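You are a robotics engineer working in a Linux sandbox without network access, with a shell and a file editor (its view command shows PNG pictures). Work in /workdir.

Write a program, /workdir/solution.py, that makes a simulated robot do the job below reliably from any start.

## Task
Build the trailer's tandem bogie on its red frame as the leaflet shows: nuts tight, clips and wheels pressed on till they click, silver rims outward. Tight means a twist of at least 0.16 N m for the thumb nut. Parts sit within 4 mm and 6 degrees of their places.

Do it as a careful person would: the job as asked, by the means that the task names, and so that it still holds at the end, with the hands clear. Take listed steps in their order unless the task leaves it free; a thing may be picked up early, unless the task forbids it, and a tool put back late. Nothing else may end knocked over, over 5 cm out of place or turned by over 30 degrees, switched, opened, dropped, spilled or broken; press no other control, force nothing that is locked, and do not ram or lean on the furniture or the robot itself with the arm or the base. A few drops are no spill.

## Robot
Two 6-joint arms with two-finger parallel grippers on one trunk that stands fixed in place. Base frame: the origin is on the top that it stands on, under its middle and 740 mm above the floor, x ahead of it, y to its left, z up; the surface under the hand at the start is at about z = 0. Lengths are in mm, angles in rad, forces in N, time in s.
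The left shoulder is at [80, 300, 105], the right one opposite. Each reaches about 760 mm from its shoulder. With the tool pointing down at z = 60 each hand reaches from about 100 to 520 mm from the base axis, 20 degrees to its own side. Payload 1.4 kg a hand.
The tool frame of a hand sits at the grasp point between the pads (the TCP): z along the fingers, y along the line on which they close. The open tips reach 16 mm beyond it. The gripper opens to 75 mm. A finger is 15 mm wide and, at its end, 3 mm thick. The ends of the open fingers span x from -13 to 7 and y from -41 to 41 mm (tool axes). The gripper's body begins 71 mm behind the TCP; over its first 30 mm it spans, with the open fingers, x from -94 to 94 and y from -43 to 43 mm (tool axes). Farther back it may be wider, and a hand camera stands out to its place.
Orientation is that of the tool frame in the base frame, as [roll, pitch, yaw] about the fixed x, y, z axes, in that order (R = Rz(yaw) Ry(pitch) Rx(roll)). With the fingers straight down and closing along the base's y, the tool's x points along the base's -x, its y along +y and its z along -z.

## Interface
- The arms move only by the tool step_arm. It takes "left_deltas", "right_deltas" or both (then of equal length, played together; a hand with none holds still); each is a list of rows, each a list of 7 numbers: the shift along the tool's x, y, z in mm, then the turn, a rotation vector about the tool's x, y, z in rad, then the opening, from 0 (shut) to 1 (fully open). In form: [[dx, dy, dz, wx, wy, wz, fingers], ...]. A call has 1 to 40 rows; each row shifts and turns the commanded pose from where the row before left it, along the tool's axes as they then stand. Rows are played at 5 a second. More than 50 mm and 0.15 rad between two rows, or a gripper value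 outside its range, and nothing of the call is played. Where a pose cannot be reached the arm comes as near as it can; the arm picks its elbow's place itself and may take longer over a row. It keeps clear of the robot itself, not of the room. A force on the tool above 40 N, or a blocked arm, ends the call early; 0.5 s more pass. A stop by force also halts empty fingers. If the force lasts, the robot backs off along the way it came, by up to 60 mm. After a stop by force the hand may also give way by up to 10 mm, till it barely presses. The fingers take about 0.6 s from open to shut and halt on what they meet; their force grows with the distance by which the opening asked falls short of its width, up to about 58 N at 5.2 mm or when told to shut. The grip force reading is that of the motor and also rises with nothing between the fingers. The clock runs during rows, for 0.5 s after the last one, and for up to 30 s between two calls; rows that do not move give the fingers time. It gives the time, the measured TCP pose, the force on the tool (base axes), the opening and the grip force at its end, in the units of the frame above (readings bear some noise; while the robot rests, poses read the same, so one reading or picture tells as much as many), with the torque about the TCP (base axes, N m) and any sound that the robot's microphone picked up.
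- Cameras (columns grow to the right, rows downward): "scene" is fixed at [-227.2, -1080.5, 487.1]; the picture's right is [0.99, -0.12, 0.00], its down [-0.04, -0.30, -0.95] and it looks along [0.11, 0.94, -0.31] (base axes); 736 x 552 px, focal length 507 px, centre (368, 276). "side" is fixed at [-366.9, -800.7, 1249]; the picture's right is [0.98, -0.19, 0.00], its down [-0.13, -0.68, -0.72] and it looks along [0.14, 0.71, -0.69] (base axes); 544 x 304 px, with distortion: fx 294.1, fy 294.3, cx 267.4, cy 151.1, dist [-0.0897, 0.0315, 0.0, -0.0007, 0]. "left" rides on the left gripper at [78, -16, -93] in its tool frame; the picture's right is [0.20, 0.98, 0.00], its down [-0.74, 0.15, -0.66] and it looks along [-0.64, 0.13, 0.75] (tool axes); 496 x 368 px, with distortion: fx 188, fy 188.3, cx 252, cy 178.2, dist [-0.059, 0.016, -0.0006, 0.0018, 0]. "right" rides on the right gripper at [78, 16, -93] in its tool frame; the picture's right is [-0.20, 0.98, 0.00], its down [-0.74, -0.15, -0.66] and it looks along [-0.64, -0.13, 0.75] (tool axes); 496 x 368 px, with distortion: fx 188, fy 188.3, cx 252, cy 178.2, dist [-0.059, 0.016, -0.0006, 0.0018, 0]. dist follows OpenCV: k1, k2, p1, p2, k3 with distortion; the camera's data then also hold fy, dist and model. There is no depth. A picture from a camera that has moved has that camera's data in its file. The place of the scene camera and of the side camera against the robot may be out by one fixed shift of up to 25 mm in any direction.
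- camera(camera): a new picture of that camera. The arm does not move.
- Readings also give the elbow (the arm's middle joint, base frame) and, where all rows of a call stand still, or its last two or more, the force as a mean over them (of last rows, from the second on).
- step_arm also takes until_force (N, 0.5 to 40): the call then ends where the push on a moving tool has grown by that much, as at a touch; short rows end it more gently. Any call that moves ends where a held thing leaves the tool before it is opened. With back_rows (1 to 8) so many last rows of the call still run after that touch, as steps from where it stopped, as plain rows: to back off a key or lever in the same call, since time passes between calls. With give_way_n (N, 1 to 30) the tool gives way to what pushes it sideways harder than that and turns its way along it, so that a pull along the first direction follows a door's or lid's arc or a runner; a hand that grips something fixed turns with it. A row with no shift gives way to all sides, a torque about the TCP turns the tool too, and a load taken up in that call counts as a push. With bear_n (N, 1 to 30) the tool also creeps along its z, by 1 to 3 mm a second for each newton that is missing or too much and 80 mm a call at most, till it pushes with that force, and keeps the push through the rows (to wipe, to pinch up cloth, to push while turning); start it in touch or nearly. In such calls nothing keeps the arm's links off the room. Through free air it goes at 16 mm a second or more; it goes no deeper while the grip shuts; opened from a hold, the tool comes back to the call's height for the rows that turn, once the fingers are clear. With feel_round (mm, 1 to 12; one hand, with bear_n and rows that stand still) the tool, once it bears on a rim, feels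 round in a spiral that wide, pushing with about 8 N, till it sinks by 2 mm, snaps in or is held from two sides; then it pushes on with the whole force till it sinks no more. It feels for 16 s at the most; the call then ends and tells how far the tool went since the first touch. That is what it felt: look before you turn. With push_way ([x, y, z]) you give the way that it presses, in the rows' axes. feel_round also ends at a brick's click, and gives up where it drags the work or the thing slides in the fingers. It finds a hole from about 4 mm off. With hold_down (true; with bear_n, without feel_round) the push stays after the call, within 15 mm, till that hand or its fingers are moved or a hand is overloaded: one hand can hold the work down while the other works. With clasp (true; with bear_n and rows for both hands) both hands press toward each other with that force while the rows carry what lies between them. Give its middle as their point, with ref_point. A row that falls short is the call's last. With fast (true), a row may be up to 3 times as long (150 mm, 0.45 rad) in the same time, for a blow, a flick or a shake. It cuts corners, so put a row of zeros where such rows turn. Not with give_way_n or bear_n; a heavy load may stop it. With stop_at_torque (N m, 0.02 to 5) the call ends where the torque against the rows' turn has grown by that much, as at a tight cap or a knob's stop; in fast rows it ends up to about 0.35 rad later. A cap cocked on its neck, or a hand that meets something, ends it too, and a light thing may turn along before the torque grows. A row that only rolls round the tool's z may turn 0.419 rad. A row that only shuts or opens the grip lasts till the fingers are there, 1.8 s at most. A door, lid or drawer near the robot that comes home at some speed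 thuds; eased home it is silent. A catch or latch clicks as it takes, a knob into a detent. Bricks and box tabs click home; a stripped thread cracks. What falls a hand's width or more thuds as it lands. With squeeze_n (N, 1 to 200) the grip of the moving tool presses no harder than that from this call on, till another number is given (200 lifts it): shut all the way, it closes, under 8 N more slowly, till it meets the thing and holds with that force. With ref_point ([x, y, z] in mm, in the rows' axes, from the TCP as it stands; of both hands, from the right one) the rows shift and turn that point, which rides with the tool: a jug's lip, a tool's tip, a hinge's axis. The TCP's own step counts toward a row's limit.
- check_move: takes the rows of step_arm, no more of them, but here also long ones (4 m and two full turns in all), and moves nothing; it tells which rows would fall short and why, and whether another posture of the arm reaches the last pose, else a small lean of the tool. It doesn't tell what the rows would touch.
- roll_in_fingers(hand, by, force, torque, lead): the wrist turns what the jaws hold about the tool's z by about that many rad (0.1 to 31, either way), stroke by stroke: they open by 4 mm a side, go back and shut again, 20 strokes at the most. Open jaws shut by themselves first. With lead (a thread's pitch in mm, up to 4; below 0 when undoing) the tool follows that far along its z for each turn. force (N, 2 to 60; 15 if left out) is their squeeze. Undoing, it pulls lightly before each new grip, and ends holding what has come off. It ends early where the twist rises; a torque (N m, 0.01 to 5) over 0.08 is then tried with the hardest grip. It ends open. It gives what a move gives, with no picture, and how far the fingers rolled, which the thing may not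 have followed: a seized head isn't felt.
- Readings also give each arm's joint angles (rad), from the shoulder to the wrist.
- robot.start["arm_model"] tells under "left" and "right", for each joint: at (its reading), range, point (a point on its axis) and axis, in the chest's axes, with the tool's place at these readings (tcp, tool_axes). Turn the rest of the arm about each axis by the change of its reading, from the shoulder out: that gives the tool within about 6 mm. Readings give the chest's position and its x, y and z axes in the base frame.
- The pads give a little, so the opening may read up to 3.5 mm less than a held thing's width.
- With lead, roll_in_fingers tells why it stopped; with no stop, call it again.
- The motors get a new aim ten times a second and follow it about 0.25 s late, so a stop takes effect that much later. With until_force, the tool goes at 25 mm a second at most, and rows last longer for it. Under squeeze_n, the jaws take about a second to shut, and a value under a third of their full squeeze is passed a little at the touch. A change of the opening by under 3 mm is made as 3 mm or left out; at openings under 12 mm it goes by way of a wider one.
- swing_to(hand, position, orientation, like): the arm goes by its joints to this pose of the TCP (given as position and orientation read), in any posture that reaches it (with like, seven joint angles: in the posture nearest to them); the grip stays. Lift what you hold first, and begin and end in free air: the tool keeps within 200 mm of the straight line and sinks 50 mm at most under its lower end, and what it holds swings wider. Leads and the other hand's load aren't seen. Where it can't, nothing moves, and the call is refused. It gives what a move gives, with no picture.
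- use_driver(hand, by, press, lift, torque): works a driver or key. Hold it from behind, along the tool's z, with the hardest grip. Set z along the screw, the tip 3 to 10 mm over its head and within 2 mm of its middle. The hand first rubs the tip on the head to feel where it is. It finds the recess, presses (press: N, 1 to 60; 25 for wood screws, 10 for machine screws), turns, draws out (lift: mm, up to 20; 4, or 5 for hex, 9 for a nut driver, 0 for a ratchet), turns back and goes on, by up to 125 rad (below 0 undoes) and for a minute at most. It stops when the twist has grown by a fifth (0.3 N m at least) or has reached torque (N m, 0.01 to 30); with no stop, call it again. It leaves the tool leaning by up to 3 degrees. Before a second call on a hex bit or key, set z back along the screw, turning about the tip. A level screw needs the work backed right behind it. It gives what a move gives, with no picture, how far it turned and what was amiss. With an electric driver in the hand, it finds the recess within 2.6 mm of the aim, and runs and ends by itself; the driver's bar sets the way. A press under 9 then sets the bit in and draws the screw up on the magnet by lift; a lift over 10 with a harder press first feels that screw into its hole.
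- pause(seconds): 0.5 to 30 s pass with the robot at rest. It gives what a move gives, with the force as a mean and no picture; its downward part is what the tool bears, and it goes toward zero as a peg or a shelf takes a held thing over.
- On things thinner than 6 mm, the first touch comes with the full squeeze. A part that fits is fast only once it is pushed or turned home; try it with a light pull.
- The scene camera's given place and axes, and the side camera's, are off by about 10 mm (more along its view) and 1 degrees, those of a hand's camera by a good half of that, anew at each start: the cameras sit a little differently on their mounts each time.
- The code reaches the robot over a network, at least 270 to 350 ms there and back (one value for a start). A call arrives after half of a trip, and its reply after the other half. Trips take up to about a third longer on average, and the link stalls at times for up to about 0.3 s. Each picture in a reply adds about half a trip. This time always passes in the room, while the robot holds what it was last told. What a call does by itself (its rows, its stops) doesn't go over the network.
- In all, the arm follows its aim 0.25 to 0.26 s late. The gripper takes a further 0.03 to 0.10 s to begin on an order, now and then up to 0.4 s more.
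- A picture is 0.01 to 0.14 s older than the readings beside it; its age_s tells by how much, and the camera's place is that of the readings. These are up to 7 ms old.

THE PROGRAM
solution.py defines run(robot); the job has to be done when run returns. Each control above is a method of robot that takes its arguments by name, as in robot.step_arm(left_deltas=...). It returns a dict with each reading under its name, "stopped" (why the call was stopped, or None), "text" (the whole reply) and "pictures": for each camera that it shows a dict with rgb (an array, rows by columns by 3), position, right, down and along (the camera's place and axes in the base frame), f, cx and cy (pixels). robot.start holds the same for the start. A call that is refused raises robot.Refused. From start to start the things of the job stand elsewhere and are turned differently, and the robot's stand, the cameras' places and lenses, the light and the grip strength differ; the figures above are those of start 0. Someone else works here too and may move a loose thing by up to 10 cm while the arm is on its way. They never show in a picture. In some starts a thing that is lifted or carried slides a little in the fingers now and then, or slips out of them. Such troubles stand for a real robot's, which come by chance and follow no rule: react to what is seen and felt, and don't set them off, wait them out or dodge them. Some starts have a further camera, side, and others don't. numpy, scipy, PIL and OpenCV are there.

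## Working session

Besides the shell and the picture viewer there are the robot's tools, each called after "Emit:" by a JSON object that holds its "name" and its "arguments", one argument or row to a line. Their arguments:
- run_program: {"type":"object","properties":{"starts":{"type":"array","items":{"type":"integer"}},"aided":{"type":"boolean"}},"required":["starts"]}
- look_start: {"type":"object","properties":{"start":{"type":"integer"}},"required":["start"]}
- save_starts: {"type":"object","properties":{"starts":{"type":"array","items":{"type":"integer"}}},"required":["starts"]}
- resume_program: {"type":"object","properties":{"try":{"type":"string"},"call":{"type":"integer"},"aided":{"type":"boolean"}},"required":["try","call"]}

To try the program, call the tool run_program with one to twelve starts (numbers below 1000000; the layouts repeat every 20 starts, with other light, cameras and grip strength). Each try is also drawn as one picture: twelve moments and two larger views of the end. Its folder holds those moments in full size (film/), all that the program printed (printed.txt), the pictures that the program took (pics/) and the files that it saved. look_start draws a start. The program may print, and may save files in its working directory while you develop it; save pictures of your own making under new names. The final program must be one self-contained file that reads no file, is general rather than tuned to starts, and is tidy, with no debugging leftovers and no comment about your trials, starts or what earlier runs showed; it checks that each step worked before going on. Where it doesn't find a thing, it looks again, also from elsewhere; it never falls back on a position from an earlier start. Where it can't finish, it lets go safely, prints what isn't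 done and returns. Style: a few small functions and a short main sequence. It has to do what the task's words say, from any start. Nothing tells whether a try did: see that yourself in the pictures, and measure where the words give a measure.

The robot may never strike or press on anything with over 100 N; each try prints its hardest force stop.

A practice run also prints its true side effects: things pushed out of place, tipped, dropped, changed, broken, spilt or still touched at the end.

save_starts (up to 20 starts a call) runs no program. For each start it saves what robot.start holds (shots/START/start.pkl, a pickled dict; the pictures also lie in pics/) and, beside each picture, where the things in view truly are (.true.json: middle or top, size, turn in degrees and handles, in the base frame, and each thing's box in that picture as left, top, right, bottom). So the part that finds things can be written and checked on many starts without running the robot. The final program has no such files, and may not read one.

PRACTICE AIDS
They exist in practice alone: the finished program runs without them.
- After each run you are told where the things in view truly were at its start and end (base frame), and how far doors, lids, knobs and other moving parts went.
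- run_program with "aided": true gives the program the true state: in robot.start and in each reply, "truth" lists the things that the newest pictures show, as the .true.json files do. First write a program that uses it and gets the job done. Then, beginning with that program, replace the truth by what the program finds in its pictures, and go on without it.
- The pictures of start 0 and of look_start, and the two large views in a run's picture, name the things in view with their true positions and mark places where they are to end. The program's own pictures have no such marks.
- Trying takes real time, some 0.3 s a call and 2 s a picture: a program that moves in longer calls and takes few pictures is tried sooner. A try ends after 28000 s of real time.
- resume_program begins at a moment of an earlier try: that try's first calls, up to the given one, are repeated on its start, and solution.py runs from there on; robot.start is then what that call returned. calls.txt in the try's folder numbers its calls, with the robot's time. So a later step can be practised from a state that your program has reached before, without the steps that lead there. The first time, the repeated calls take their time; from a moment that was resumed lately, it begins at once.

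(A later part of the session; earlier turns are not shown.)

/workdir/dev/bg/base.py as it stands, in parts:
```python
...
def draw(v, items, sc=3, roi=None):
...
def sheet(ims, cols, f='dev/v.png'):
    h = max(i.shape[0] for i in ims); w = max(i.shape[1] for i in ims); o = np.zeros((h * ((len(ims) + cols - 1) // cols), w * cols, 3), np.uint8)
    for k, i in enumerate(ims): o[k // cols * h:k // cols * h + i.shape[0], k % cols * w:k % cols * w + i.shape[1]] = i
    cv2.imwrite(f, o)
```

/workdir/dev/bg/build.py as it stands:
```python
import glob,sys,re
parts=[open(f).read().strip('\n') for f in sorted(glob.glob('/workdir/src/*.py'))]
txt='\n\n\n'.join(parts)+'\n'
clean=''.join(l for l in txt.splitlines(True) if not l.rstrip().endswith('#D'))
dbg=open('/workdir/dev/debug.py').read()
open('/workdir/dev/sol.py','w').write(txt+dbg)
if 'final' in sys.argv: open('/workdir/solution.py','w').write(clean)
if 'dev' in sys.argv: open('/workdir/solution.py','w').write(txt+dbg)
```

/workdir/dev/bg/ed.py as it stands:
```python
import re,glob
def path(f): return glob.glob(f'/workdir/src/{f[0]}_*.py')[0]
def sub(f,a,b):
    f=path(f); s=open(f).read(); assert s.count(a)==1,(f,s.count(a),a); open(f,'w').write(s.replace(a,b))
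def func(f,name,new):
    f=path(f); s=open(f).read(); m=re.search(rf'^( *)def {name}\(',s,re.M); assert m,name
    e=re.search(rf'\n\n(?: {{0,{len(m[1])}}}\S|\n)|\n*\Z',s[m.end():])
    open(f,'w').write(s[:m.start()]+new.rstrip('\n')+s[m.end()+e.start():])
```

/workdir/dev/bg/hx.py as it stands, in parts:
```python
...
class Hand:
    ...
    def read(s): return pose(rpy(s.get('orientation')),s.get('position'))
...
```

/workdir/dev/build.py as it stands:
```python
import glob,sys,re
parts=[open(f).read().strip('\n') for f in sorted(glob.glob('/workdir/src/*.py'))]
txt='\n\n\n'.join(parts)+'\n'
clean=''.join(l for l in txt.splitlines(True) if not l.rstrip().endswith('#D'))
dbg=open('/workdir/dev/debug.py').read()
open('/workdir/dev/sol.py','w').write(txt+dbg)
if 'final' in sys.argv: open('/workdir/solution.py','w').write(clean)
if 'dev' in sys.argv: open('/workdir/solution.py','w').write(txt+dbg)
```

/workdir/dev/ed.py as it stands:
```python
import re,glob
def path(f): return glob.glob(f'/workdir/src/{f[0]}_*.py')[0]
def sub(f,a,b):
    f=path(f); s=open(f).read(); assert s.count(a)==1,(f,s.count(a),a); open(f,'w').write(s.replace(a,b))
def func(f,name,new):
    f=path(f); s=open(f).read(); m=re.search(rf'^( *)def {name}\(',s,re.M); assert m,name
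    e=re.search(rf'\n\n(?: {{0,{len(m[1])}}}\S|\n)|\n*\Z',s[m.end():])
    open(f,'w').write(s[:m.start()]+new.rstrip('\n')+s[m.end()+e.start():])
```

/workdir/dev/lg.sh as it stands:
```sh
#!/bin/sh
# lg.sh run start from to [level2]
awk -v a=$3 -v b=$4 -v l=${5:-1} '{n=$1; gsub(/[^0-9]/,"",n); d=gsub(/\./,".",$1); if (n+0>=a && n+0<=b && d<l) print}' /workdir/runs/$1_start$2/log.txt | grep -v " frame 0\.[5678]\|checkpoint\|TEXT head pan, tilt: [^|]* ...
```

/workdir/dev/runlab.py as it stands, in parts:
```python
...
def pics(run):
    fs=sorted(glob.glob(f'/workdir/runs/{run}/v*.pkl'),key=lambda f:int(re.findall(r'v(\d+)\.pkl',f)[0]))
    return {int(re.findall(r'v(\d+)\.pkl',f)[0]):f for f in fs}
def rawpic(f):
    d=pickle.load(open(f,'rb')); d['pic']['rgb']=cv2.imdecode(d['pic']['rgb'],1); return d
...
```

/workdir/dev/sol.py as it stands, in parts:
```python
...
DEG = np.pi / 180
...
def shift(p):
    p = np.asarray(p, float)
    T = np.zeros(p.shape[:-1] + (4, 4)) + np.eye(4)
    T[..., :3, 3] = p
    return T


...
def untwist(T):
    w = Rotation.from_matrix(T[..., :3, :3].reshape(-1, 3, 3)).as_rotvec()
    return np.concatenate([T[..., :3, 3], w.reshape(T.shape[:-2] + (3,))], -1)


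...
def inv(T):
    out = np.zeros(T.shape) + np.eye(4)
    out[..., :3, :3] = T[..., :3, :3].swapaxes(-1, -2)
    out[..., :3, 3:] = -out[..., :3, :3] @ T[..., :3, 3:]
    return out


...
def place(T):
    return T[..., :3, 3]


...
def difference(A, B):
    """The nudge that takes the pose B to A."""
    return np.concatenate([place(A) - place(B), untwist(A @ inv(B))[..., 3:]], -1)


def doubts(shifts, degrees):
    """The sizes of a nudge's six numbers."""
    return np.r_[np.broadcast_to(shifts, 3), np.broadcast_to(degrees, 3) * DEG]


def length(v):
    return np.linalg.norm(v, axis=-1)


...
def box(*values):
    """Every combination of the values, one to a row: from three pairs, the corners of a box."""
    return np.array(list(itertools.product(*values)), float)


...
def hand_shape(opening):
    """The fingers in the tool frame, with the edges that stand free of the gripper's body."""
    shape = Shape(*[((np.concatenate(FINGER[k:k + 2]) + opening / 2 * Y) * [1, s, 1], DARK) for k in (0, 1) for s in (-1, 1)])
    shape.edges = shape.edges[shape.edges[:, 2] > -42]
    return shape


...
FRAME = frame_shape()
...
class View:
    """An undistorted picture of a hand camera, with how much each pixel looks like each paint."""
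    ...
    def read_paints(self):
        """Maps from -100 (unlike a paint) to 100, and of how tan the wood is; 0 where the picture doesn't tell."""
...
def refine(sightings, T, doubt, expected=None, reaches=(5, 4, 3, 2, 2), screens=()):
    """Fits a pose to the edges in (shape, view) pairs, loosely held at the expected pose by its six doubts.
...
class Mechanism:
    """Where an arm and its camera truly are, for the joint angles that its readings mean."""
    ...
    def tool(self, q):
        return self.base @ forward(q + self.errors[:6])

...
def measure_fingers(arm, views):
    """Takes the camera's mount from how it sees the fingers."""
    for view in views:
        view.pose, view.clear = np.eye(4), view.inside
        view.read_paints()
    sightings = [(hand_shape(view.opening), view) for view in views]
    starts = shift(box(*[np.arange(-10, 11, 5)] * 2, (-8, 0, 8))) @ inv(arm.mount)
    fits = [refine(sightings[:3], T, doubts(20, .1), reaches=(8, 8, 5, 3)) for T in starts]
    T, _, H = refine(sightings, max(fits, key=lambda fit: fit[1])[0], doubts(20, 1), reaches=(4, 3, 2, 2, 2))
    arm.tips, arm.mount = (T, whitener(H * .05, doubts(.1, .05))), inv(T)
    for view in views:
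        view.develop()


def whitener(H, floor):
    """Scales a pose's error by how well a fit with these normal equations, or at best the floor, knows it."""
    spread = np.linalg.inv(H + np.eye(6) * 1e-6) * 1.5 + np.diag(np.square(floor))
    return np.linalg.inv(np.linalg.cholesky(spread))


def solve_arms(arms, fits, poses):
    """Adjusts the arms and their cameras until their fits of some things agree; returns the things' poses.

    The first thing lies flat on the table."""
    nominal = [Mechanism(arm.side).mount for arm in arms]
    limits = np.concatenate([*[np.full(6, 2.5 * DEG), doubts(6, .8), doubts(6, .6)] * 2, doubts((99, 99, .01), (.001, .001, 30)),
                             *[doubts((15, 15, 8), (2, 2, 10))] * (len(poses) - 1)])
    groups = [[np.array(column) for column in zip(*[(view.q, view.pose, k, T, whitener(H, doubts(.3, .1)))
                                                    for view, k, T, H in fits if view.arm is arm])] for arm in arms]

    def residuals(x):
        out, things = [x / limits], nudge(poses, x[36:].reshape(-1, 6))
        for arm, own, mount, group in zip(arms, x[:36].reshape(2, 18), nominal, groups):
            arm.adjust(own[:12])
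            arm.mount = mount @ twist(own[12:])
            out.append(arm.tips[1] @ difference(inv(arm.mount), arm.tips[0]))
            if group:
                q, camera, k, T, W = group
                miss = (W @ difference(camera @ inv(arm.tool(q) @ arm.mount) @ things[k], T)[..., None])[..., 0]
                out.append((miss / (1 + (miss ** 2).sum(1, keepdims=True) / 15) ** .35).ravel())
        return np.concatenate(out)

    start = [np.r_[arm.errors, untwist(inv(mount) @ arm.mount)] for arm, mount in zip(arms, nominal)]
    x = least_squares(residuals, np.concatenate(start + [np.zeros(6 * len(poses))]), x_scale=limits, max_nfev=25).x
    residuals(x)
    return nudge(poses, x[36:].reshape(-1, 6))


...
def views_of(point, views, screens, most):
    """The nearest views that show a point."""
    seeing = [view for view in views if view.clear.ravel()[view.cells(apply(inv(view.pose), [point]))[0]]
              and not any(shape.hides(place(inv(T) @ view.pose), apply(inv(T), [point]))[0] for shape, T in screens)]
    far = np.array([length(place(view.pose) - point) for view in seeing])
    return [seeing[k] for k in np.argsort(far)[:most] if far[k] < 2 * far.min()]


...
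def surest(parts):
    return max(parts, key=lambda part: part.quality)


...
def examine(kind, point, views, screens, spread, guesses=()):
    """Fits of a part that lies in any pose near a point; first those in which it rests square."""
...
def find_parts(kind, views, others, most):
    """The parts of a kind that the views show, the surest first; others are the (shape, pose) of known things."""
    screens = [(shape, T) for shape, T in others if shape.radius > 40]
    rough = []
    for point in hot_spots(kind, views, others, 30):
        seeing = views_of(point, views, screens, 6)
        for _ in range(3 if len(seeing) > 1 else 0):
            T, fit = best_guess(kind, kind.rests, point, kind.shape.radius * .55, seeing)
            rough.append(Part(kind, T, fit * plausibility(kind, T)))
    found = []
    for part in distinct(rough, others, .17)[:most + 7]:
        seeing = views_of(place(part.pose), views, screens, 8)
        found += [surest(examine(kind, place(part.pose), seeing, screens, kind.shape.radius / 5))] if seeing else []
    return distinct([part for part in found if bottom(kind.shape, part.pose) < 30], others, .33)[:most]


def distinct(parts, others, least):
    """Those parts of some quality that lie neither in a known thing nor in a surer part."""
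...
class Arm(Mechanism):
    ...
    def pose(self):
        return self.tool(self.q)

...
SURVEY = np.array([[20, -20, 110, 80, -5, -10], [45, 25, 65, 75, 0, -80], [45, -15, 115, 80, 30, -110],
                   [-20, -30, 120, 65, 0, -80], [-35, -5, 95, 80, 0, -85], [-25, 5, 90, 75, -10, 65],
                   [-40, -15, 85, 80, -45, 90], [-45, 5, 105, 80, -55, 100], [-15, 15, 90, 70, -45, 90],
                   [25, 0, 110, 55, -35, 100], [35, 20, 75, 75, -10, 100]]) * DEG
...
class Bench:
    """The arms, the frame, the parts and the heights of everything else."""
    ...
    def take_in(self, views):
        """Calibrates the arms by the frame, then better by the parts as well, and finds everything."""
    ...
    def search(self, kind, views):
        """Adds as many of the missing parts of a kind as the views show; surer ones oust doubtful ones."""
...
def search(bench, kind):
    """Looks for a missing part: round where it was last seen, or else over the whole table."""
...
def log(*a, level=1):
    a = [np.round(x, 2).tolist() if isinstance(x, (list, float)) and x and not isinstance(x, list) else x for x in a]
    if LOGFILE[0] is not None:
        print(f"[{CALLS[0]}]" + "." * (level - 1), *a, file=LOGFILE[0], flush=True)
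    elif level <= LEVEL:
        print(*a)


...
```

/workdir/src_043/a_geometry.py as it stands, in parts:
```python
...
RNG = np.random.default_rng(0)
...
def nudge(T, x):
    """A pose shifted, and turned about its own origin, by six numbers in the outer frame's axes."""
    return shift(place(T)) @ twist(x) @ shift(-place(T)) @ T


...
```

```bash
cd /workdir/runs; for d in *_start3 *_start23; do [ -f $d/log.txt ] && echo $d $(grep calibrated $d/log.txt | tail -1 | tr -s ' '); done 2>/dev/null | tail -5; cd ../dev; cat > t43b.py <<'EOF'
from runlab import *
run=sys.argv[1]
D=[rawpic(f) for f in list(pics(run).values())[:2*len(SURVEY)]]; arms={s:Mechanism(s) for s in('left','right')}; A=list(arms.values())
for a in A: a.part=None
V=[View(arms[d['side']],d['pic'],d['q'],d['opening']) for d in D]
old=sol.solve_arms
def spy(arms,fits,poses):
    P=old(arms,fits,poses)
    for a in arms:
        print(a.side,(a.errors[:6]/DEG).round(1),a.errors[6:9].round(1),(a.errors[9:]/DEG).round(1),'mount',(untwist(inv(Mechanism(a.side).mount)@a.mount)/[1,1,1,DEG,DEG,DEG]).round(1),'tips',(difference(inv(a.mount),a.tips[0])/[1,1,1,DEG,DEG,DEG]).round(1))
    spy.last=[(V.index(v),k,(d:=difference(v.pose@inv(v.arm.tool(v.q)@v.arm.mount)@P[k],T))/[1,1,1,DEG,DEG,DEG],length(whitener(H,doubts(.3,.1))@d)) for v,k,T,H in fits]
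    return P
sol.solve_arms=spy
sol.log=lambda *a,**k:None
b=Bench.__new__(Bench); b.arms=A; b.take_in(V)
for i,k,d,w in spy.last:
    if k==0: print(i,k,d.round(1),round(w,1))
print([(i,k,round(float(w),1)) for i,k,d,w in spy.last if k])
sheet([draw(v,[(FRAME,b.frame)],sc=1,gam=.8) for v in V[:11]][:9],3)
EOF
OMP_NUM_THREADS=1 python t43b.py 044_start43
```

```text
033_start3
036_start3
040_start3
left [-0.5  0.4  2.2 -5.5  2.1 -1.2] [-0.5  3.8  3. ] [ 0.3 -0.4 -0.1] mount [ 1.4  1.5  9.1  0.2 -0.8 -0.1] tips [ 0.3  0.4 -1.2  0.1  0.6  0.2]
right [-0.3  0.9 -0.2  0.8  1.6  2.4] [ 0.5 -3.8  4.8] [-0.1 -0.3 -0. ] mount [-1.1 -0.8  1.5  0.3 -0.1 -0.1] tips [-0.1 -0.4  0.4  0.2  0.  -0.1]
left [-0.6  0.7  2.2 -5.6  2.  -1.3] [-0.7  3.1  2.3] [ 0.5 -1.  -0.1] mount [ 1.4  1.5  9.3  0.2 -0.8  0. ] tips [ 0.3  0.5 -1.4  0.   0.6  0.1]
right [-0.6  0.8 -0.1  0.8  1.5  2.6] [ 0.7 -3.1  3. ] [ 0.  -0.4 -0.1] mount [-1.1 -1.   1.5  0.2 -0.1 -0.2] tips [-0.1 -0.4  0.5  0.3 -0.  -0.1]
left [-0.5  0.5  2.5 -5.8  2.  -1.2] [-0.6  1.8  1.8] [ 0.4 -0.9 -0. ] mount [ 1.3  1.6  8.8  0.2 -0.8 -0. ] tips [ 0.2  0.3 -0.9  0.1  0.5  0.1]
right [-0.6  0.4  0.1  0.7  1.5  2.5] [ 0.6 -1.8  3.4] [-0.2 -0.3 -0.1] mount [-0.9 -0.9  1.6  0.1 -0.2 -0.2] tips [-0.1 -0.5  0.3  0.3  0.1 -0.1]
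left [-0.6 -0.1  2.5 -5.4  2.1 -1.7] [-0.9  3.2  1. ] [ 0.3 -0.9 -0.1] mount [ 1.7  1.  11.3  0.2 -1.1  0.2] tips [ 0.5  0.9 -3.4  0.1  0.9 -0. ]
right [-0.7  0.5  0.1  0.7  1.4  2.6] [ 0.4 -3.3  2.8] [-0.1 -0.3 -0.1] mount [-1.1 -1.1  1.2  0.1 -0.1 -0.2] tips [-0.  -0.4  0.7  0.4  0.  -0. ]
left [-0.8 -0.6  2.5 -5.3  2.1 -2. ] [-0.3  4.1  1.6] [ 0.4 -0.5 -0.1] mount [ 1.8  1.4 10.7  0.2 -1.2  0.2] tips [ 0.5  0.5 -2.8  0.1  1.  -0.1]
right [-0.5  0.3  0.3  0.6  1.4  2.6] [ 0.8 -4.2  3.3] [-0.2 -0.3 -0.1] mount [-1.  -0.9  1.1  0.1 -0.1 -0.2] tips [-0.1 -0.5  0.9  0.3  0.1 -0. ]
0 0 [-0.8  2.4  2.6  0.3  0.2 -0.2] 3.7
1 0 [-1.4  2.2  3.4 -0.1 -0.3  0.2] 8.9
2 0 [-3.3  1.5 -2.7  0.4 -0.1  0.7] 15.2
3 0 [ 0.3 10.   3.1  0.7 -0.5  0.8] 4.1
4 0 [ 0.3 -3.7 -2.  -0.1 -0.3  0.6] 3.5
6 0 [-1.   3.6  4.   0.2 -0.2  0.2] 4.6
7 0 [-0.3 -0.9  1.9 -0.7 -0.3  0.2] 6.2
8 0 [ 0.4 -1.  -0.7 -0.1  0.1 -0. ] 2.5
9 0 [ 0.7 -2.4 -3.4  0.8  0.1 -0.1] 13.2
10 0 [ 0.6  0.7  0.4  0.1  0.6 -0.3] 4.3
11 0 [-1.3 -1.2  0.7 -0.2  0.2 -0.1] 3.0
12 0 [-0.1  1.3  0.8 -0.  -0.   0. ] 4.9
13 0 [-0.8 -0.3  1.2 -1.  -0.2 -0.1] 5.1
14 0 [-0.8 -6.1  2.2 -0.8  0.3 -0.3] 2.5
15 0 [-0.1 -0.3  1.   0.6 -0.  -0.2] 3.4
17 0 [-0.2 -0.7  0.8 -1.  -0.2 -0. ] 3.6
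18 0 [-0.6 -0.9  0.5  0.  -0.   0. ] 2.0
19 0 [ 0.1 -0.2  0.1 -0.  -0.   0. ] 0.7
20 0 [ 0.1  0.1 -0.6 -0.   0.3 -0.1] 2.8
21 0 [ 1.1  0.4  0.6  0.6  0.1 -0.1] 4.4
[(0, 3, 2.9), (0, 7, 0.3), (1, 1, 2.3), (1, 5, 0.2), (7, 3, 1.1), (8, 3, 5.3), (9, 1, 2.7), (11, 1, 2.4), (11, 2, 3.4), (13, 1, 1.1), (14, 2, 2.5), (15, 1, 3.0), (15, 2, 1.2), (16, 2, 2.1), (17, 1, 1.4), (17, 2, 3.3), (18, 1, 1.9), (18, 2, 2.0), (19, 1, 2.0), (19, 2, 4.1)]
```

```bash
cd /workdir/dev; cat > t43c.py <<'EOF'
from runlab import *
sol.log=lambda *a,**k:None
run=sys.argv[1]
D=[rawpic(f) for f in list(pics(run).values())[:len(SURVEY)]]; a=Mechanism('left'); a.part=None
V=[View(a,d['pic'],d['q'],d['opening']) for d in D]
measure_fingers(a,V)
print((untwist(inv(Mechanism(a.side).mount)@a.mount)/[1,1,1,DEG,DEG,DEG]).round(1), [v.opening for v in V], V[0].f, D[0]['pic'].get('dist'))
for v in V: v.pose,v.clear=np.eye(4),v.inside; v.read_paints()
S=[(hand_shape(v.opening),v) for v in V]
T=inv(a.mount); print([round(refine([s],T,doubts(.01,.01),reaches=(2,))[1],2) for s in S])
starts=shift(box(*[np.arange(-10,11,5)]*2,(-8,0,8)))@inv(Mechanism('left').mount)
fits=[refine(S,refine(S[:3],T,doubts(20,.1),reaches=(8,8,5,3))[0],doubts(20,1),reaches=(4,3,2,2,2)) for T in starts]
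for T,q,_ in sorted(fits,key=lambda f:-f[1])[::6]: print(round(q,3),(untwist(inv(Mechanism(a.side).mount)@inv(T))/[1,1,1,DEG,DEG,DEG]).round(1))
T=inv(a.mount)
sheet([draw(V[k],[(S[k][0],T)],sc=2,roi=(272,150,200,150),gam=.6) for k in (0,2,3,6)],2)
EOF
OMP_NUM_THREADS=1 python t43c.py 044_start43
```

```text
[ 0.5  2.   7.9  0.3 -0.2  0.1] [74.9, 74.9, 74.9, 37.8, 0.0, 0.0, 0.0, 0.0, 0.0, 0.0, 0.0] 188.0 [-0.06  0.02 -0.    0.    0.  ]
[np.float64(0.59), np.float64(0.66), np.float64(0.58), np.float64(0.4), np.float64(0.34), np.float64(0.28), np.float64(0.4), np.float64(0.4), np.float64(0.31), np.float64(0.27), np.float64(0.23)]
0.471 [-5.7  0.1 11.1  0.2 -0.1 -0.3]
0.423 [-11.1   0.4  -1.1  -0.3   0.4  -0.5]
0.406 [-8.9  7.4 -4.3  0.1 -0.6  0.1]
0.393 [ 6.9  3.8 -5.8  0.  -1.1  0.1]
0.38 [ 6.4  4.6 -8.7 -0.1 -0.6  0.2]
0.374 [-4.7 -3.5 -9.4  0.3 -0.1 -0. ]
0.363 [-5.6  9.8 -7.6 -0.1  0.3 -0.9]
0.35 [  4.7 -10.6   0.2  -0.1  -0.1  -0.7]
0.336 [ 4.9 -0.9  6.3 -0.  -0.2  0.1]
0.326 [ 4.7 10.5  7.  -0.1  0.   0.4]
0.317 [ 4.8 10.6 -0.8  0.2 -0.1 -0.3]
0.307 [ 4.9  4.7  7.7 -0.2 -0.2 -0.3]
0.291 [ 9.9  5.4 -1.1  0.1  0.   0. ]
```

View /workdir/dev/v.png

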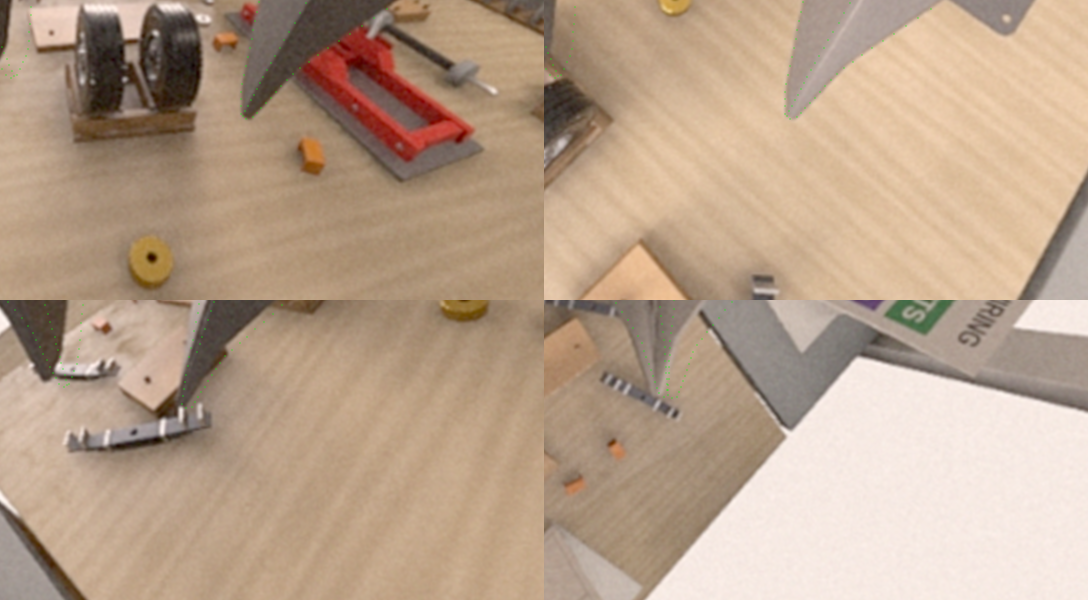

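```bash
cd /workdir/dev; ls ../runs | while read d; do [ -f ../runs/$d/v3.pkl -o -f ../runs/$d/v2.pkl -o -f ../runs/$d/v4.pkl ] && echo $d; done | tr '\n' ' '; grep -n "def hand_shape" -A16 ../src/b_shapes.py; cat > t43d.py <<'EOF'
from runlab import *
sol.log=lambda *a,**k:None
run=sys.argv[1]
D=[rawpic(f) for f in list(pics(run).values())[:len(SURVEY)]]; a=Mechanism('left'); a.part=None
V=[View(a,d['pic'],d['q'],d['opening']) for d in D]
for v in V: v.pose,v.clear=np.eye(4),v.inside; v.read_paints()
S=[(hand_shape(v.opening),v) for v in V]
t0=time.time()
starts=shift(box(*[np.arange(-10,11,5)]*2,np.arange(-24,25,8)))@inv(a.mount)
fits=[refine(S[:5],T,doubts(20,.1),reaches=(8,8,5,3)) for T in starts]; print(time.time()-t0)
fits=[refine(S,T,doubts(20,1),reaches=(4,3,2,2,2)) for T,_,_ in sorted(fits,key=lambda f:-f[1])[:20]]
for T,q,_ in sorted(fits,key=lambda f:-f[1])[::2]: print(round(q,3),(untwist(inv(Mechanism(a.side).mount)@inv(T))/[1,1,1,DEG,DEG,DEG]).round(1))
EOF
OMP_NUM_THREADS=1 python t43d.py 044_start43
```

```text
029_start0 033_start0 033_start1 033_start13 033_start16 033_start3 033_start4 033_start6 033_start7 034_start0 034_start11 034_start12 034_start14 034_start15 034_start17 034_start2 034_start5 034_start8 034_start9 036_start0 036_start3 036_start7 037_start7 038_start13 038_start4 039_start0 039_start13 039_start4 040_start1 040_start10 040_start13 040_start16 040_start18 040_start19 040_start3 040_start4 040_start6 040_start7 041_start20 041_start22 041_start25 041_start28 041_start29 041_start31 041_start32 041_start34 041_start35 041_start37 042_start40 042_start42 042_start45 042_start48 042_start49 042_start51 042_start54 042_start62 042_start68 042_start74 043_start42 043_start54 044_start40 044_start43 044_start45 044_start46 044_start48 044_start49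 044_start51 044_start62 044_start68 044_start74 178:def hand_shape(opening):
179-    """The fingers in the tool frame, with the edges that stand free of the gripper's body."""
180-    shape = Shape(*[((np.concatenate(FINGER[k:k + 2]) + opening / 2 * Y) * [1, s, 1], DARK) for k in (0, 1) for s in (-1, 1)])
181-    shape.edges = shape.edges[shape.edges[:, 2] > -42]
182-    return shape
183-
184-
185-class Kind:
186-    """One sort of part, about its own middle.
187-
188-    A grip is (point between the pads, closing axis, width); the hand may come from any side of that axis,
189-    and the first grip is the one to mount it with. A part comes to its seat from "entry" mm away. "play" is how
190-    far the hand may stay above its planned height in picking, and how far the part may stop short of its seat."""
191-
192-    def __init__(self, name, shape, paint, grips, seats, rests, flips, turns, entry, play):
193-        self.name, self.shape, self.paint, self.entry, self.play = name, shape, paint, entry, play
194-        self.seats, self.rests, self.round = np.array(seats), np.array(rests), turns > 2
4.766138076782227
0.633 [-5.4 -1.9 19.7 -0.2  0.9 -0.5]
0.506 [-3.3 -0.3 11.1 -0.1 -1.   0.1]
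0.467 [-6.1  0.8 22.4  0.6  0.8 -0.1]
0.454 [-5.4  8.8 16.6 -0.5  0.2 -0.2]
0.446 [-2.8  2.5  4.1 -0.5  1.5 -0. ]
0.424 [-7.4  2.7 -3.3  0.2 -1.2 -0.1]
0.411 [-0.7  9.5  1.8 -0.1  0.4  0.1]
0.397 [-9.4 10.8 -0.1  0.1 -0.3 -0.6]
0.389 [ 6.2  4.1 -8.9 -0.6 -0.6 -0. ]
0.372 [  5.7   3.6 -10.7  -0.4  -0.1  -0.2]
```

```bash
cd /workdir/dev; cat > ftest.py <<'EOF'
from runlab import *
sol.log=lambda *a,**k:None
half=int(sys.argv[1]); runs=[r for r in sorted(os.listdir('/workdir/runs')) if r[:3] in ('033','034','040','041','043','044')][half::2]
def wide(arm,S):
    starts=shift(box(*[np.arange(-12,13,6)]*2,np.arange(-32,33,8)))@inv(arm.mount)
    fits=[refine(S[1:5],T,doubts(20,.3),reaches=(8,8,5,3)) for T in starts]
    fits=[refine(S,T,doubts(20,1),reaches=(4,3,2,2,2)) for T,_,_ in sorted(fits,key=lambda f:-f[1])[:12]]
    return sorted(fits,key=lambda f:-f[1])
for run in runs:
    D=[rawpic(f) for f in list(pics(run).values())[:2*len(SURVEY)]]
    for side in('left','right'):
        a=Mechanism(side); a.part=None; N=a.mount
        V=[View(a,d['pic'],d['q'],d['opening']) for d in D if d['side']==side]
        measure_fingers(a,V); old=inv(a.mount); a.mount=N
        for v in V: v.pose,v.clear=np.eye(4),v.inside; v.read_paints()
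        S=[(hand_shape(v.opening),v) for v in V]
        qo=refine(S,old,doubts(.01,.01),reaches=(2,))[1]
        F=wide(a,S); T,q,_=F[0]; n=sum(length(place(f[0])-place(T))<1.5 for f in F)
        print(run,side[0],round(qo,2),round(q,2),n,(untwist(inv(N)@inv(T))/[1,1,1,DEG,DEG,DEG]).round(1),'DIFF' if length(place(T)-place(old))>1.5 else '',flush=True)
EOF
(OMP_NUM_THREADS=1 python ftest.py 0 > /tmp/f0.txt &  OMP_NUM_THREADS=1 python ftest.py 1 > /tmp/f1.txt; wait); cat /tmp/f0.txt /tmp/f1.txt > /tmp/f.txt; grep DIFF /tmp/f.txt; python - <<'EOF'
import re,numpy as np
L=open('/tmp/f.txt').read().strip().split('\n')
M=np.array([list(map(float,re.search(r'\[(.*)\]',l)[1].split())) for l in L]); Q=np.array([list(map(float,l.split()[2:5])) for l in L])
print(len(L),M.mean(0).round(1),M.std(0).round(1),abs(M).max(0)); print(np.percentile(Q[:,1],[0,5,50,100]),np.bincount(Q[:,2].astype(int)))
print(np.sort(M[:,2]).round())
EOF
```

```text
033_start3 l 0.6 0.52 1 [-5.3 -1.4 -4.7  0.5  0.6 -0.4] DIFF
040_start18 l 0.58 0.59 2 [ 0.4 -8.  14.4 -0.9  0.1  0.7] DIFF
040_start3 l 0.6 0.53 1 [-5.4 -2.  -4.   0.3  0.6 -0.4] DIFF
041_start29 l 0.57 0.63 2 [ 1.1 -0.2 -5.6 -1.  -0.2  0.6] DIFF
043_start42 r 0.61 0.62 1 [-0.4  4.5 -4.2  0.1  0.1 -0.2] DIFF
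044_start48 l 0.62 0.55 1 [-2.8  1.4 -7.5  1.  -2.3  0.9] DIFF
040_start10 r 0.61 0.64 1 [-0.3 -2.6  1.1 -1.9 -0.1 -0.3] DIFF
041_start28 r 0.56 0.58 1 [-0.4 -5.9 -2.7 -0.8  0.3 -0.6] DIFF
044_start43 l 0.44 0.49 1 [-5.7  1.6 13.4  0.9  0.1 -0.9] DIFF
044_start62 r 0.6 0.46 1 [ 3.4  2.2 20.6  0.8 -1.5  0.9] DIFF
044_start74 l 0.59 0.62 2 [-5.1 -3.7  1.5 -1.5  0.1  0.3] DIFF
100 [ 0.  -1.3 -1.3 -0.1  0.  -0. ] [4.2 3.9 6.2 0.6 0.9 0.4] [11.5 11.7 20.6  1.9  2.3  1.2]
[0.46   0.5195 0.6    0.67  ] [ 0 18 22  9 16 18  9  5  3]
[-14. -14. -13. -11. -10. -10. -10. -10.  -9.  -9.  -9.  -9.  -9.  -8.
  -8.  -8.  -8.  -7.  -7.  -7.  -7.  -6.  -6.  -6.  -6.  -6.  -5.  -5.
  -5.  -4.  -4.  -4.  -4.  -4.  -4.  -3.  -3.  -3.  -3.  -3.  -3.  -3.
  -2.  -2.  -2.  -2.  -2.  -2.  -2.  -2.  -2.  -2.  -2.  -1.  -1.  -1.
  -1.  -0.  -0.   0.   0.   0.   1.   1.   1.   1.   1.   2.   2.   2.
   2.   2.   2.   2.   2.   2.   2.   3.   3.   3.   3.   3.   4.   4.
   4.   5.   5.   6.   6.   6.   6.   8.   8.   8.   8.   9.  12.  13.
  14.  21.]
```

```bash
cd /workdir/dev; grep -n "^def nudge" -A8 ../src/a_geometry.py; grep -n "^def doubts" -A6 ../src/a_geometry.py; cat > ftest2.py <<'EOF'
from runlab import *
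sol.log=lambda *a,**k:None
L=[l.split() for l in open('/tmp/f.txt')]
L=[l for l in L if l[-1]=='DIFF' or len(sys.argv)>2][int(sys.argv[1])::2]
def hop(arm,S):
    starts=shift(box(*[np.arange(-10,11,5)]*2,(-16,-8,0,8,16)))@inv(arm.mount)
    fits=[refine(S[1:5],T,doubts(20,.1),reaches=(8,8,5,3)) for T in starts]
    tr=[]
    for size in (1,1,1,.5,.5):
        best=max(fits,key=lambda f:f[1])[0]
        starts=[best,*nudge(best,RNG.standard_normal((14,6))*doubts((2,2,5),.8)*size)]
        fits=[refine(S,T,doubts(20,1),reaches=(5,3,2,2)) for T in starts]; tr.append(round(max(f[1] for f in fits),2))
    return max(fits,key=lambda f:f[1]),tr
for l in L:
    run=l[0]; side='left' if l[1]=='l' else 'right'
    D=[rawpic(f) for f in list(pics(run).values())[:2*len(SURVEY)]]
    a=Mechanism(side); a.part=None; N=a.mount
    V=[View(a,d['pic'],d['q'],d['opening']) for d in D if d['side']==side]
    for v in V: v.pose,v.clear=np.eye(4),v.inside; v.read_paints()
    S=[(hand_shape(v.opening),v) for v in V]
    for rep in range(2):
        t0=time.time(); (T,q,_),tr=hop(a,S)
        print(run,side[0],l[2],l[3],'->',list(map(float,tr)),(untwist(inv(N)@inv(T))/[1,1,1,DEG,DEG,DEG]).round(1),round(time.time()-t0),flush=True)
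EOF
(OMP_NUM_THREADS=1 python ftest2.py 0 > /tmp/g0.txt &  OMP_NUM_THREADS=1 python ftest2.py 1 > /tmp/g1.txt; wait); cat /tmp/g0.txt /tmp/g1.txt
```

```text
82:def nudge(T, x):
83-    """A pose shifted, and turned about its own origin, by six numbers in the outer frame's axes."""
84-    return shift(place(T)) @ twist(x) @ shift(-place(T)) @ T
85-
86-
87-def difference(A, B):
88-    """The nudge that takes the pose B to A."""
89-    return np.concatenate([place(A) - place(B), untwist(A @ inv(B))[..., 3:]], -1)
90-
92:def doubts(shifts, degrees):
93-    """The sizes of a nudge's six numbers."""
94-    return np.r_[np.broadcast_to(shifts, 3), np.broadcast_to(degrees, 3) * DEG]
95-
96-
97-def length(v):
98-    return np.linalg.norm(v, axis=-1)
033_start3 l 0.6 0.52 -> [0.61, 0.61, 0.61, 0.62, 0.62] [-6.3 -1.  -1.4  0.9  1.3 -0.5] 7
033_start3 l 0.6 0.52 -> [0.6, 0.65, 0.65, 0.65, 0.65] [ 0.  -1.9 -2.1  0.4 -1.2  0.3] 7
040_start3 l 0.6 0.53 -> [0.62, 0.65, 0.65, 0.66, 0.66] [ 0.2 -2.  -2.   0.4 -1.2  0.2] 7
040_start3 l 0.6 0.53 -> [0.61, 0.61, 0.61, 0.61, 0.65] [ 0.  -1.8 -1.9  0.6 -1.1  0.4] 7
043_start42 r 0.61 0.62 -> [0.64, 0.67, 0.66, 0.66, 0.66] [ 4.3  4.8 -4.7 -0.1 -1.8  0.2] 7
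043_start42 r 0.61 0.62 -> [0.65, 0.66, 0.66, 0.66, 0.66] [ 4.3  4.8 -4.7 -0.1 -1.8  0.2] 7
040_start10 r 0.61 0.64 -> [0.64, 0.65, 0.65, 0.65, 0.66] [ 3.2  0.9  0.4 -0.7 -1.5  0.1] 7
040_start10 r 0.61 0.64 -> [0.62, 0.63, 0.65, 0.65, 0.66] [-0.3 -3.4  0.8 -2.5 -0.2 -0.4] 7
044_start43 l 0.44 0.49 -> [0.63, 0.63, 0.63, 0.63, 0.63] [-5.3 -2.2 20.  -0.4  0.9 -0.6] 7
044_start43 l 0.44 0.49 -> [0.63, 0.63, 0.63, 0.63, 0.62] [-4.9 -2.4 19.8 -0.5  0.7 -0.5] 7
044_start74 l 0.59 0.62 -> [0.59, 0.59, 0.59, 0.65, 0.66] [-2.2 -0.9 -0.5 -0.6 -1.3 -0.1] 7
044_start74 l 0.59 0.62 -> [0.65, 0.66, 0.66, 0.66, 0.66] [-1.7 -0.3 -0.5 -0.4 -1.4  0.1] 7
040_start18 l 0.58 0.59 -> [0.58, 0.59, 0.6, 0.6, 0.61] [ 1.3 -5.1 12.6  0.3 -0.5  0.3] 7
040_start18 l 0.58 0.59 -> [0.58, 0.6, 0.61, 0.61, 0.61] [ 1.5 -6.3 12.8 -0.3 -0.6  0.3] 7
041_start29 l 0.57 0.63 -> [0.62, 0.63, 0.63, 0.63, 0.63] [ 4.5  3.6 -6.9  0.3 -1.6  0.7] 7
041_start29 l 0.57 0.63 -> [0.58, 0.59, 0.61, 0.62, 0.62] [ 1.  -0.3 -5.5 -1.  -0.1  0.7] 7
044_start48 l 0.62 0.55 -> [0.62, 0.63, 0.64, 0.65, 0.65] [-7.3 -2.4 -5.7 -0.3 -0.6  0.6] 7
044_start48 l 0.62 0.55 -> [0.63, 0.65, 0.65, 0.65, 0.65] [-7.1 -2.2 -5.7 -0.2 -0.7  0.7] 7
041_start28 r 0.56 0.58 -> [0.62, 0.62, 0.63, 0.63, 0.63] [ 3.5 -2.9 -4.   0.1 -1.1  0.3] 7
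041_start28 r 0.56 0.58 -> [0.57, 0.61, 0.62, 0.63, 0.63] [ 3.  -3.4 -4.2 -0.2 -0.9  0.1] 7
044_start62 r 0.6 0.46 -> [0.65, 0.66, 0.66, 0.66, 0.66] [ 6.3  0.1 11.3 -0.5 -1.5  0.5] 7
044_start62 r 0.6 0.46 -> [0.65, 0.66, 0.66, 0.66, 0.66] [ 6.4  0.1 11.3 -0.5 -1.5  0.5] 7
```

```bash
cd /workdir/dev; cat > /tmp/e.py <<'EOF'
from ed import *
sub('d', """    starts = shift(box(*[np.arange(-10, 11, 5)] * 2, (-8, 0, 8))) @ inv(arm.mount)
    fits = [refine(sightings[:3], T, doubts(20, .1), reaches=(8, 8, 5, 3)) for T in starts]
    T, _, H = refine(sightings, max(fits, key=lambda fit: fit[1])[0], doubts(20, 1), reaches=(4, 3, 2, 2, 2))
""", """    starts = shift(box(*[np.arange(-10, 11, 5)] * 2, np.arange(-24, 25, 8))) @ inv(arm.mount)
    T = max((refine(sightings[1:5], T, doubts(20, .1), reaches=(8, 8, 5, 3)) for T in starts), key=lambda fit: fit[1])[0]
    for size in (1, 1, 1, 1, .5, .5):
        starts = [T, *nudge(T, RNG.standard_normal((14, 6)) * doubts((2, 2, 5), .8) * size)]
        T, share, H = max((refine(sightings, T, doubts(20, 1), reaches=(5, 3, 2, 2)) for T in starts), key=lambda fit: fit[1])
    log("fingers", arm.side, round(share, 2), untwist(inv(arm.mount) @ inv(T)) / doubts(1, 1))  #D
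""")
sub('d', "doubts(6, .8), doubts(6, .6)] * 2", "doubts(6, .8), doubts((5, 5, 9), .8)] * 2")
sub('e', """    for part in distinct(rough, others, .17)[:most + 7]:
        seeing = views_of(place(part.pose), views, screens, 8)
        found += [surest(examine(kind, place(part.pose), seeing, screens, kind.shape.radius / 5))] if seeing else []
""", """    for k, part in enumerate(distinct(rough, others, .17)[:24]):
        seeing = views_of(place(part.pose), views, screens, 8)
        if seeing and (k < most + 5 or len(distinct(found, others, .5)) < most):
            found.append(surest(examine(kind, place(part.pose), seeing, screens, kind.shape.radius / 5)))
""")
EOF
PYTHONPATH=. python /tmp/e.py; python build.py; (OMP_NUM_THREADS=1 python t43b.py 044_start43 | sed -n 9,22p) & OMP_NUM_THREADS=1 python ctest.py 0 044_start45; wait
```

```text
left [-0.7  0.2  0.8 -4.   2.1 -0.2] [-0.9  3.   4.5] [ 0.5 -0.8 -0.1] mount [-3.9 -1.5 20.2  0.2  0.1 -0.7] tips [ 0.1  0.2 -0.4 -0.7  0.6  0.2]
right [-1.   0.3  0.3  0.7  1.4  1.4] [ 1.  -2.9  2.9] [-0.2 -0.3 -0.1] mount [ 1.6 -1.   1.1  0.1 -0.9  0.7] tips [-0.2 -0.5  1.1  0.4 -0.7 -0.3]
0 0 [-1.7  3.6  2.8  0.   0.9 -0.8] 4.6
1 0 [-0.2 -0.4 -0.1  0.5  0.2 -0.1] 3.5
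2 0 [ 0.7  0.9  0.2  0.1 -0.1  0.5] 4.3
3 0 [-1.5 11.5  3.7  0.3 -0.4  0.7] 3.6
4 0 [-0.  -0.9 -0.4 -0.2 -0.   0.4] 1.7
6 0 [-0.8  1.8  3.3  0.2 -0.3  0.1] 4.9
7 0 [-0.2  1.1  0.2 -0.4 -0.   0.1] 2.6
8 0 [ 0.2 -0.4  0.5 -0.1  0.  -0.1] 2.3
9 0 [-0.6  0.4 -0.5  0.5  0.  -0.2] 4.5
10 0 [ 1.3  1.3 -0.1  0.9 -0.1  0. ] 7.5
11 0 [-1.3 -1.2  0.8 -0.2  0.2 -0. ] 3.0
12 0 [-0.1  1.1  0.8 -0.2  0.   0.1] 4.6
044_start45 168 s leaf 2/2 q0.52 wash 2/2 q0.43 thum 2/2 q0.64 axle 2/2 q0.63 clip 4/4 q0.52 whee 4/4 q0.63
```

```bash
cd /workdir/dev; W=170 ./lg.sh 044 51 100 215 | grep -v " route\|choose"| head -40; echo ....; W=170 ./lg.sh 044 51 1560 2400 | grep -v " route\|choose"| awk 'NR<40 || NR%6==0' | head -70
```

```text
[104] gripped -0.6 13.3 [-0.7 0. -0.1]
[109] load 0.79 [0.4 -0. -0.9] [-0.1 -0.1 0.3] 13.3
[126] led in leaf spring 0 0 7.3 [0. 0.3 1.4] [-1.6, 1.2, 5.5] (405.2,1.7,64.9 yaw 92 z [0.0, -0.35, -0.94])
[130] SEATED leaf spring 0 (0.54, [-0.0, 1.0, 1.0]) (0.37, [-0.0, -1.0, 5.0])
[134] inspect leaf spring left (430.9,302.5,7.0 yaw -106 z [-0.89, -0.45, -0.0]) 0.73 [-1.2 1.4 -0.5]
[137] hover leaf spring 0.55 [0.5 1. 0.1] [-0. -0.4 -1.4] (392.9,342.0,17.5 yaw -153 z [0.57, 0.29, -0.77])
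[142] TROUBLE the fingers met something
[148] inspect leaf spring left (436.1,302.5,7.3 yaw -97 z [-0.92, -0.39, -0.0]) 0.69 [4.7 -0.9 0.1]
[150] hover leaf spring 0.45 [0.8 0.5 -0. ] [0.5 -0.3 -0.3] (400.7,344.3,17.8 yaw -157 z [0.59, 0.25, -0.77])
[155] TROUBLE the fingers met something
[161] inspect leaf spring left (440.7,303.1,7.0 yaw -144 z [-0.94, -0.34, -0.0]) 0.73 [3.7 0. -0.2]
[163] hover leaf spring 0.62 [0. 0.6 0.1] [-0.1 0.1 0.2] (445.0,305.8,19.0 yaw 110 z [0.06, -0.16, -0.98])
[168] gripped -0.0 11.8 [-0.6 0. 0.1]
[168] drop inf 37.2 (170.0,30.0,7.3 yaw 40 z [-0.77, -0.64, 0.0]) 0.0
[169] TEXT stopped in row 6 (left hand): the held thing left the tool
[170] resync [0. 0.4 -0.1] 19.07
[170] TROUBLE stopped in row 6 (left hand): the held thing left the tool
[179] searched leaf spring [('(437.6,303.2,7.1 yaw -101 z [-0.94, -0.34, -0.0])', np.float64(0.67))]
[183] inspect leaf spring left (437.1,303.6,7.3 yaw 41 z [-0.94, -0.34, 0.0]) 0.68 [-0.4 0.4 0.1]
[185] hover leaf spring 0.65 [-0. 0. -0.1] [-0.2 0.7 -0. ] (441.5,306.2,19.3 yaw -70 z [-0.0, -0.0, -1.0])
[193] gripped -0.6 11.8 [-0.7 0. -0.7]
[193] drop inf 37.5 (350.0,290.0,7.3 yaw -100 z [0.17, 0.98, 0.0]) 0.0
[196] load 0.73 [0.3 -0.1 -1.1] [-0. 0.2 0.1] 11.8
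[213] inspect leaf spring left (351.4,289.3,8.0 yaw -0 z [0.18, 0.98, -0.0]) 0.73 [1.5 -0.3 0.7]
[215] hover leaf spring 0.81 [-0.3 -0.8 0.2] [-0.2 0.2 0. ] (302.8,314.6,17.9 yaw -100 z [-0.09, -0.49, -0.87])
....
[1562] led in wheel 3 0 0.1 [-0.9 0.8 -1.7] [5.4, -0.9, 0.2] (510.2,67.3,89.9 yaw 93 z [0.03, -0.78, -0.63])
[1564] cheapest left 28.3 (494.6,46.2,74.5 yaw 91 z [0.01, -0.64, -0.77])
[1578] TEXT heard: snap
[1578] pinched 25 55.5 snap
[1581] SEATED wheel 3 (0.64, [0.0, -2.0, -1.0]) (0.42, [5.0, 2.0, 1.0])
[1586] inspect wheel right (203.5,-220.6,50.8 yaw -13 z [-0.23, -0.97, -0.0]) 0.63 [0.1 -0.7 0.8]
[1586] shine 0.14 0.84 (203.5,-220.6,50.8 yaw -13 z [-0.23, -0.97, -0.0])
[1589] hover wheel 0.76 [-0.5 -0.4 0.2] [0.7 -0.1 0.2] (186.8,-216.7,82.0 yaw 167 z [0.17, -0.04, -0.98])
[1596] gripped -0.5 25.7 [0.1 0. -0.5]
[1596] drop 29.7 41.7 (270.0,0.0,43.0 yaw 0 z [0.0, -1.0, 0.0]) 0
[1606] load 0.43 [-1.3 -0.2 -0. ] [-0.2 -0.2 -0. ] 25.7
[1616] sought [np.float64(0.49), np.float64(0.51), np.float64(0.52), np.float64(0.52)] [-0. -1.9 -1.9] [0.3 0.5 -0.2]
[1616] TROUBLE the frame may have moved
[1618] drop inf 60.1 (270.0,0.0,43.0 yaw 0 z [0.0, -1.0, 0.0]) 0
[1620] load 0.42 [0.4 0.1 -1.2] [-0.2 0.1 0.1] 25.7
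[1633] slanted 3.2 Grip(width=np.float64(31.0), mounts=False, slant=np.float64(0.2617993877991494))
[1639] inspect wheel left (268.6,-1.4,43.3 yaw -0 z [-0.0, -1.0, -0.0]) 0.65 [0.9 -0.3 0.3]
[1639] shine 0.4 0.65 (268.6,-1.4,43.3 yaw -0 z [-0.0, -1.0, -0.0])
[1639] slanted 3.1 Grip(width=np.float64(31.0), mounts=False, slant=np.float64(0.2617993877991494))
[1645] hover wheel 0.5 [0.5 -0.2 -0.3] [-0.2 0. 0.1] (278.1,1.5,78.4 yaw 180 z [-0.0, -0.25, -0.97])
[1653] gripped -2.4 25.7 [1.6 0. -1.1]
[1653] drop inf 60.4 (210.0,30.0,43.0 yaw 60 z [0.87, -0.5, 0.0]) 0
[1656] load 0.77 [3.2 0.1 -1.2] [1.1 -0.7 -1.2] 25.7
[1668] slanted 3.2 Grip(width=np.float64(31.0), mounts=False, slant=np.float64(-0.2617993877991494))
[1672] inspect wheel left (208.8,28.6,43.1 yaw 61 z [0.87, -0.49, 0.0]) 0.57 [1.5 -0.8 0.1]
[1672] shine 0.4 0.79 (208.8,28.6,43.1 yaw 61 z [0.87, -0.49, 0.0])
[1672] slanted 3.2 Grip(width=np.float64(31.0), mounts=False, slant=np.float64(-0.2617993877991494))
[1679] inspect wheel right (209.4,29.0,43.0 yaw 60 z [0.86, -0.5, 0.0]) 0.58 [0.6 0.4 -0.2]
[1679] shine 0.15 0.87 (209.4,29.0,43.0 yaw 60 z [0.86, -0.5, 0.0])
[1679] slanted 3.2 Grip(width=np.float64(31.0), mounts=False, slant=np.float64(-0.2617993877991494))
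[1682] hover wheel 0.72 [1.2 -0.3 0.2] [-0.2 -0.4 -0.2] (203.3,12.7,73.7 yaw -120 z [-0.14, 0.27, -0.95])
[1693] gripped -2.8 25.7 [0.3 0. -0.3]
[1693] drop inf 60.1 (340.0,-210.0,43.0 yaw 120 z [0.87, 0.5, 0.0]) 0
[1696] load 0.57 [0.9 -0.1 -5.3] [-1.1 0.2 -0.2] 25.7
[1710] slanted 3.2 Grip(width=np.float64(31.0), mounts=False, slant=np.float64(0.2617993877991494))
[1715] inspect wheel right (340.2,-210.9,43.2 yaw 120 z [0.86, 0.51, 0.0]) 0.63 [0.7 -1.1 0.2]
[1715] shine 0.4 0.67 (340.2,-210.9,43.2 yaw 120 z [0.86, 0.51, 0.0])
[1715] slanted 3.2 Grip(width=np.float64(31.0), mounts=False, slant=np.float64(-0.2617993877991494))
[1719] hover wheel 0.75 [0.1 -0.5 -0.1] [-0.2 0.6 -0.5] (338.0,-213.4,79.8 yaw 120 z [0.22, 0.13, -0.97])
[1732] load 0.62 [0.6 0. -0.5] [-1.3 -0. -0. ] 25.7
[1754] shine 0.4 0.86 (171.4,-31.3,44.3 yaw -1 z [-0.01, -1.0, -0.0])
[1783] slanted 3.2 Grip(width=np.float64(31.0), mounts=False, slant=np.float64(-0.2617993877991494))
[1799] drop inf 60.0 (330.0,-280.0,43.0 yaw 100 z [0.98, 0.17, 0.0]) 0
[1824] hover wheel 0.48 [-0.1 0.3 -0.2] [-0. 0.1 -0.6] (322.0,-268.1,78.2 yaw -80 z [0.25, 0.05, -0.97])
[1852] shine 0.4 0.72 (330.2,-276.8,42.9 yaw 101 z [0.98, 0.2, -0.0])
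[1876] slanted 3.2 Grip(width=np.float64(31.0), mounts=False, slant=np.float64(-0.2617993877991494))
[1888] drop inf 60.0 (330.0,-280.0,43.0 yaw 100 z [0.98, 0.17, 0.0]) 0
[1911] hover wheel 0.6 [-0.3 -1.4 -0.2] [0.1 -0.4 1. ] (325.2,-277.6,79.3 yaw 101 z [0.26, 0.05, -0.97])
[1940] shine 0.41 0.72 (170.7,-31.5,43.5 yaw 1 z [0.01, -1.0, 0.0])
[1962] slanted 3.2 Grip(width=np.float64(31.0), mounts=False, slant=np.float64(-0.2617993877991494))
[1977] drop inf 60.1 (330.0,-280.0,43.0 yaw 100 z [0.98, 0.17, 0.0]) 0
[2001] hover wheel 0.55 [0.2 0.7 0.4] [-0.1 0.6 -1. ] (323.7,-272.0,78.1 yaw -80 z [0.25, 0.05, -0.97])
[2034] shine 0.4 0.59 (170.3,-30.1,43.3 yaw -179 z [-0.01, 1.0, -0.0])
[2051] gripped -0.6 28.8 [0. 0. -0.5]
[2070] slanted 3.2 Grip(width=np.float64(31.0), mounts=False, slant=np.float64(-0.2617993877991494))
[2104] inspect wheel left (271.1,2.4,43.5 yaw -1 z [-0.02, -1.0, -0.0]) 0.66 [0.8 -0. 0.5]
[2120] load 0.79 [1.2 0.4 0.1] [-0.2 0.9 0.4] 25.4
[2143] shine 0.13 0.97 (209.2,31.0,43.1 yaw 61 z [0.87, -0.49, 0.01])
[2169] slanted 3.2 Grip(width=np.float64(31.0), mounts=False, slant=np.float64(0.2617993877991494))
[2183] drop inf 60.0 (330.0,-280.0,43.0 yaw -80 z [-0.98, -0.17, 0.0]) 0
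[2205] hover wheel 0.65 [-1.1 0.4 -0.1] [-0. 0.2 -0.8] (325.6,-274.3,78.0 yaw 98 z [0.26, 0.04, -0.97])
[2229] shine 0.16 0.9 (329.1,-283.6,43.5 yaw 101 z [0.98, 0.19, -0.0])
[2258] slanted 3.2 Grip(width=np.float64(31.0), mounts=False, slant=np.float64(-0.2617993877991494))
[2274] drop inf 60.0 (170.0,-30.0,43.0 yaw 0 z [0.0, -1.0, 0.0]) 0
[2301] hover wheel 0.74 [-0.5 -1.9 0.8] [-0.6 -0. -1. ] (169.8,-34.3,79.7 yaw -179 z [-0.0, 0.26, -0.97])
[2331] shine 0.4 0.65 (170.4,-29.8,43.8 yaw -179 z [-0.01, 1.0, -0.0])
[2353] gripped -1.8 25.4 [-0.2 0. -1.8]
[2377] slanted 3.2 Grip(width=np.float64(31.0), mounts=False, slant=np.float64(-0.2617993877991494))
```

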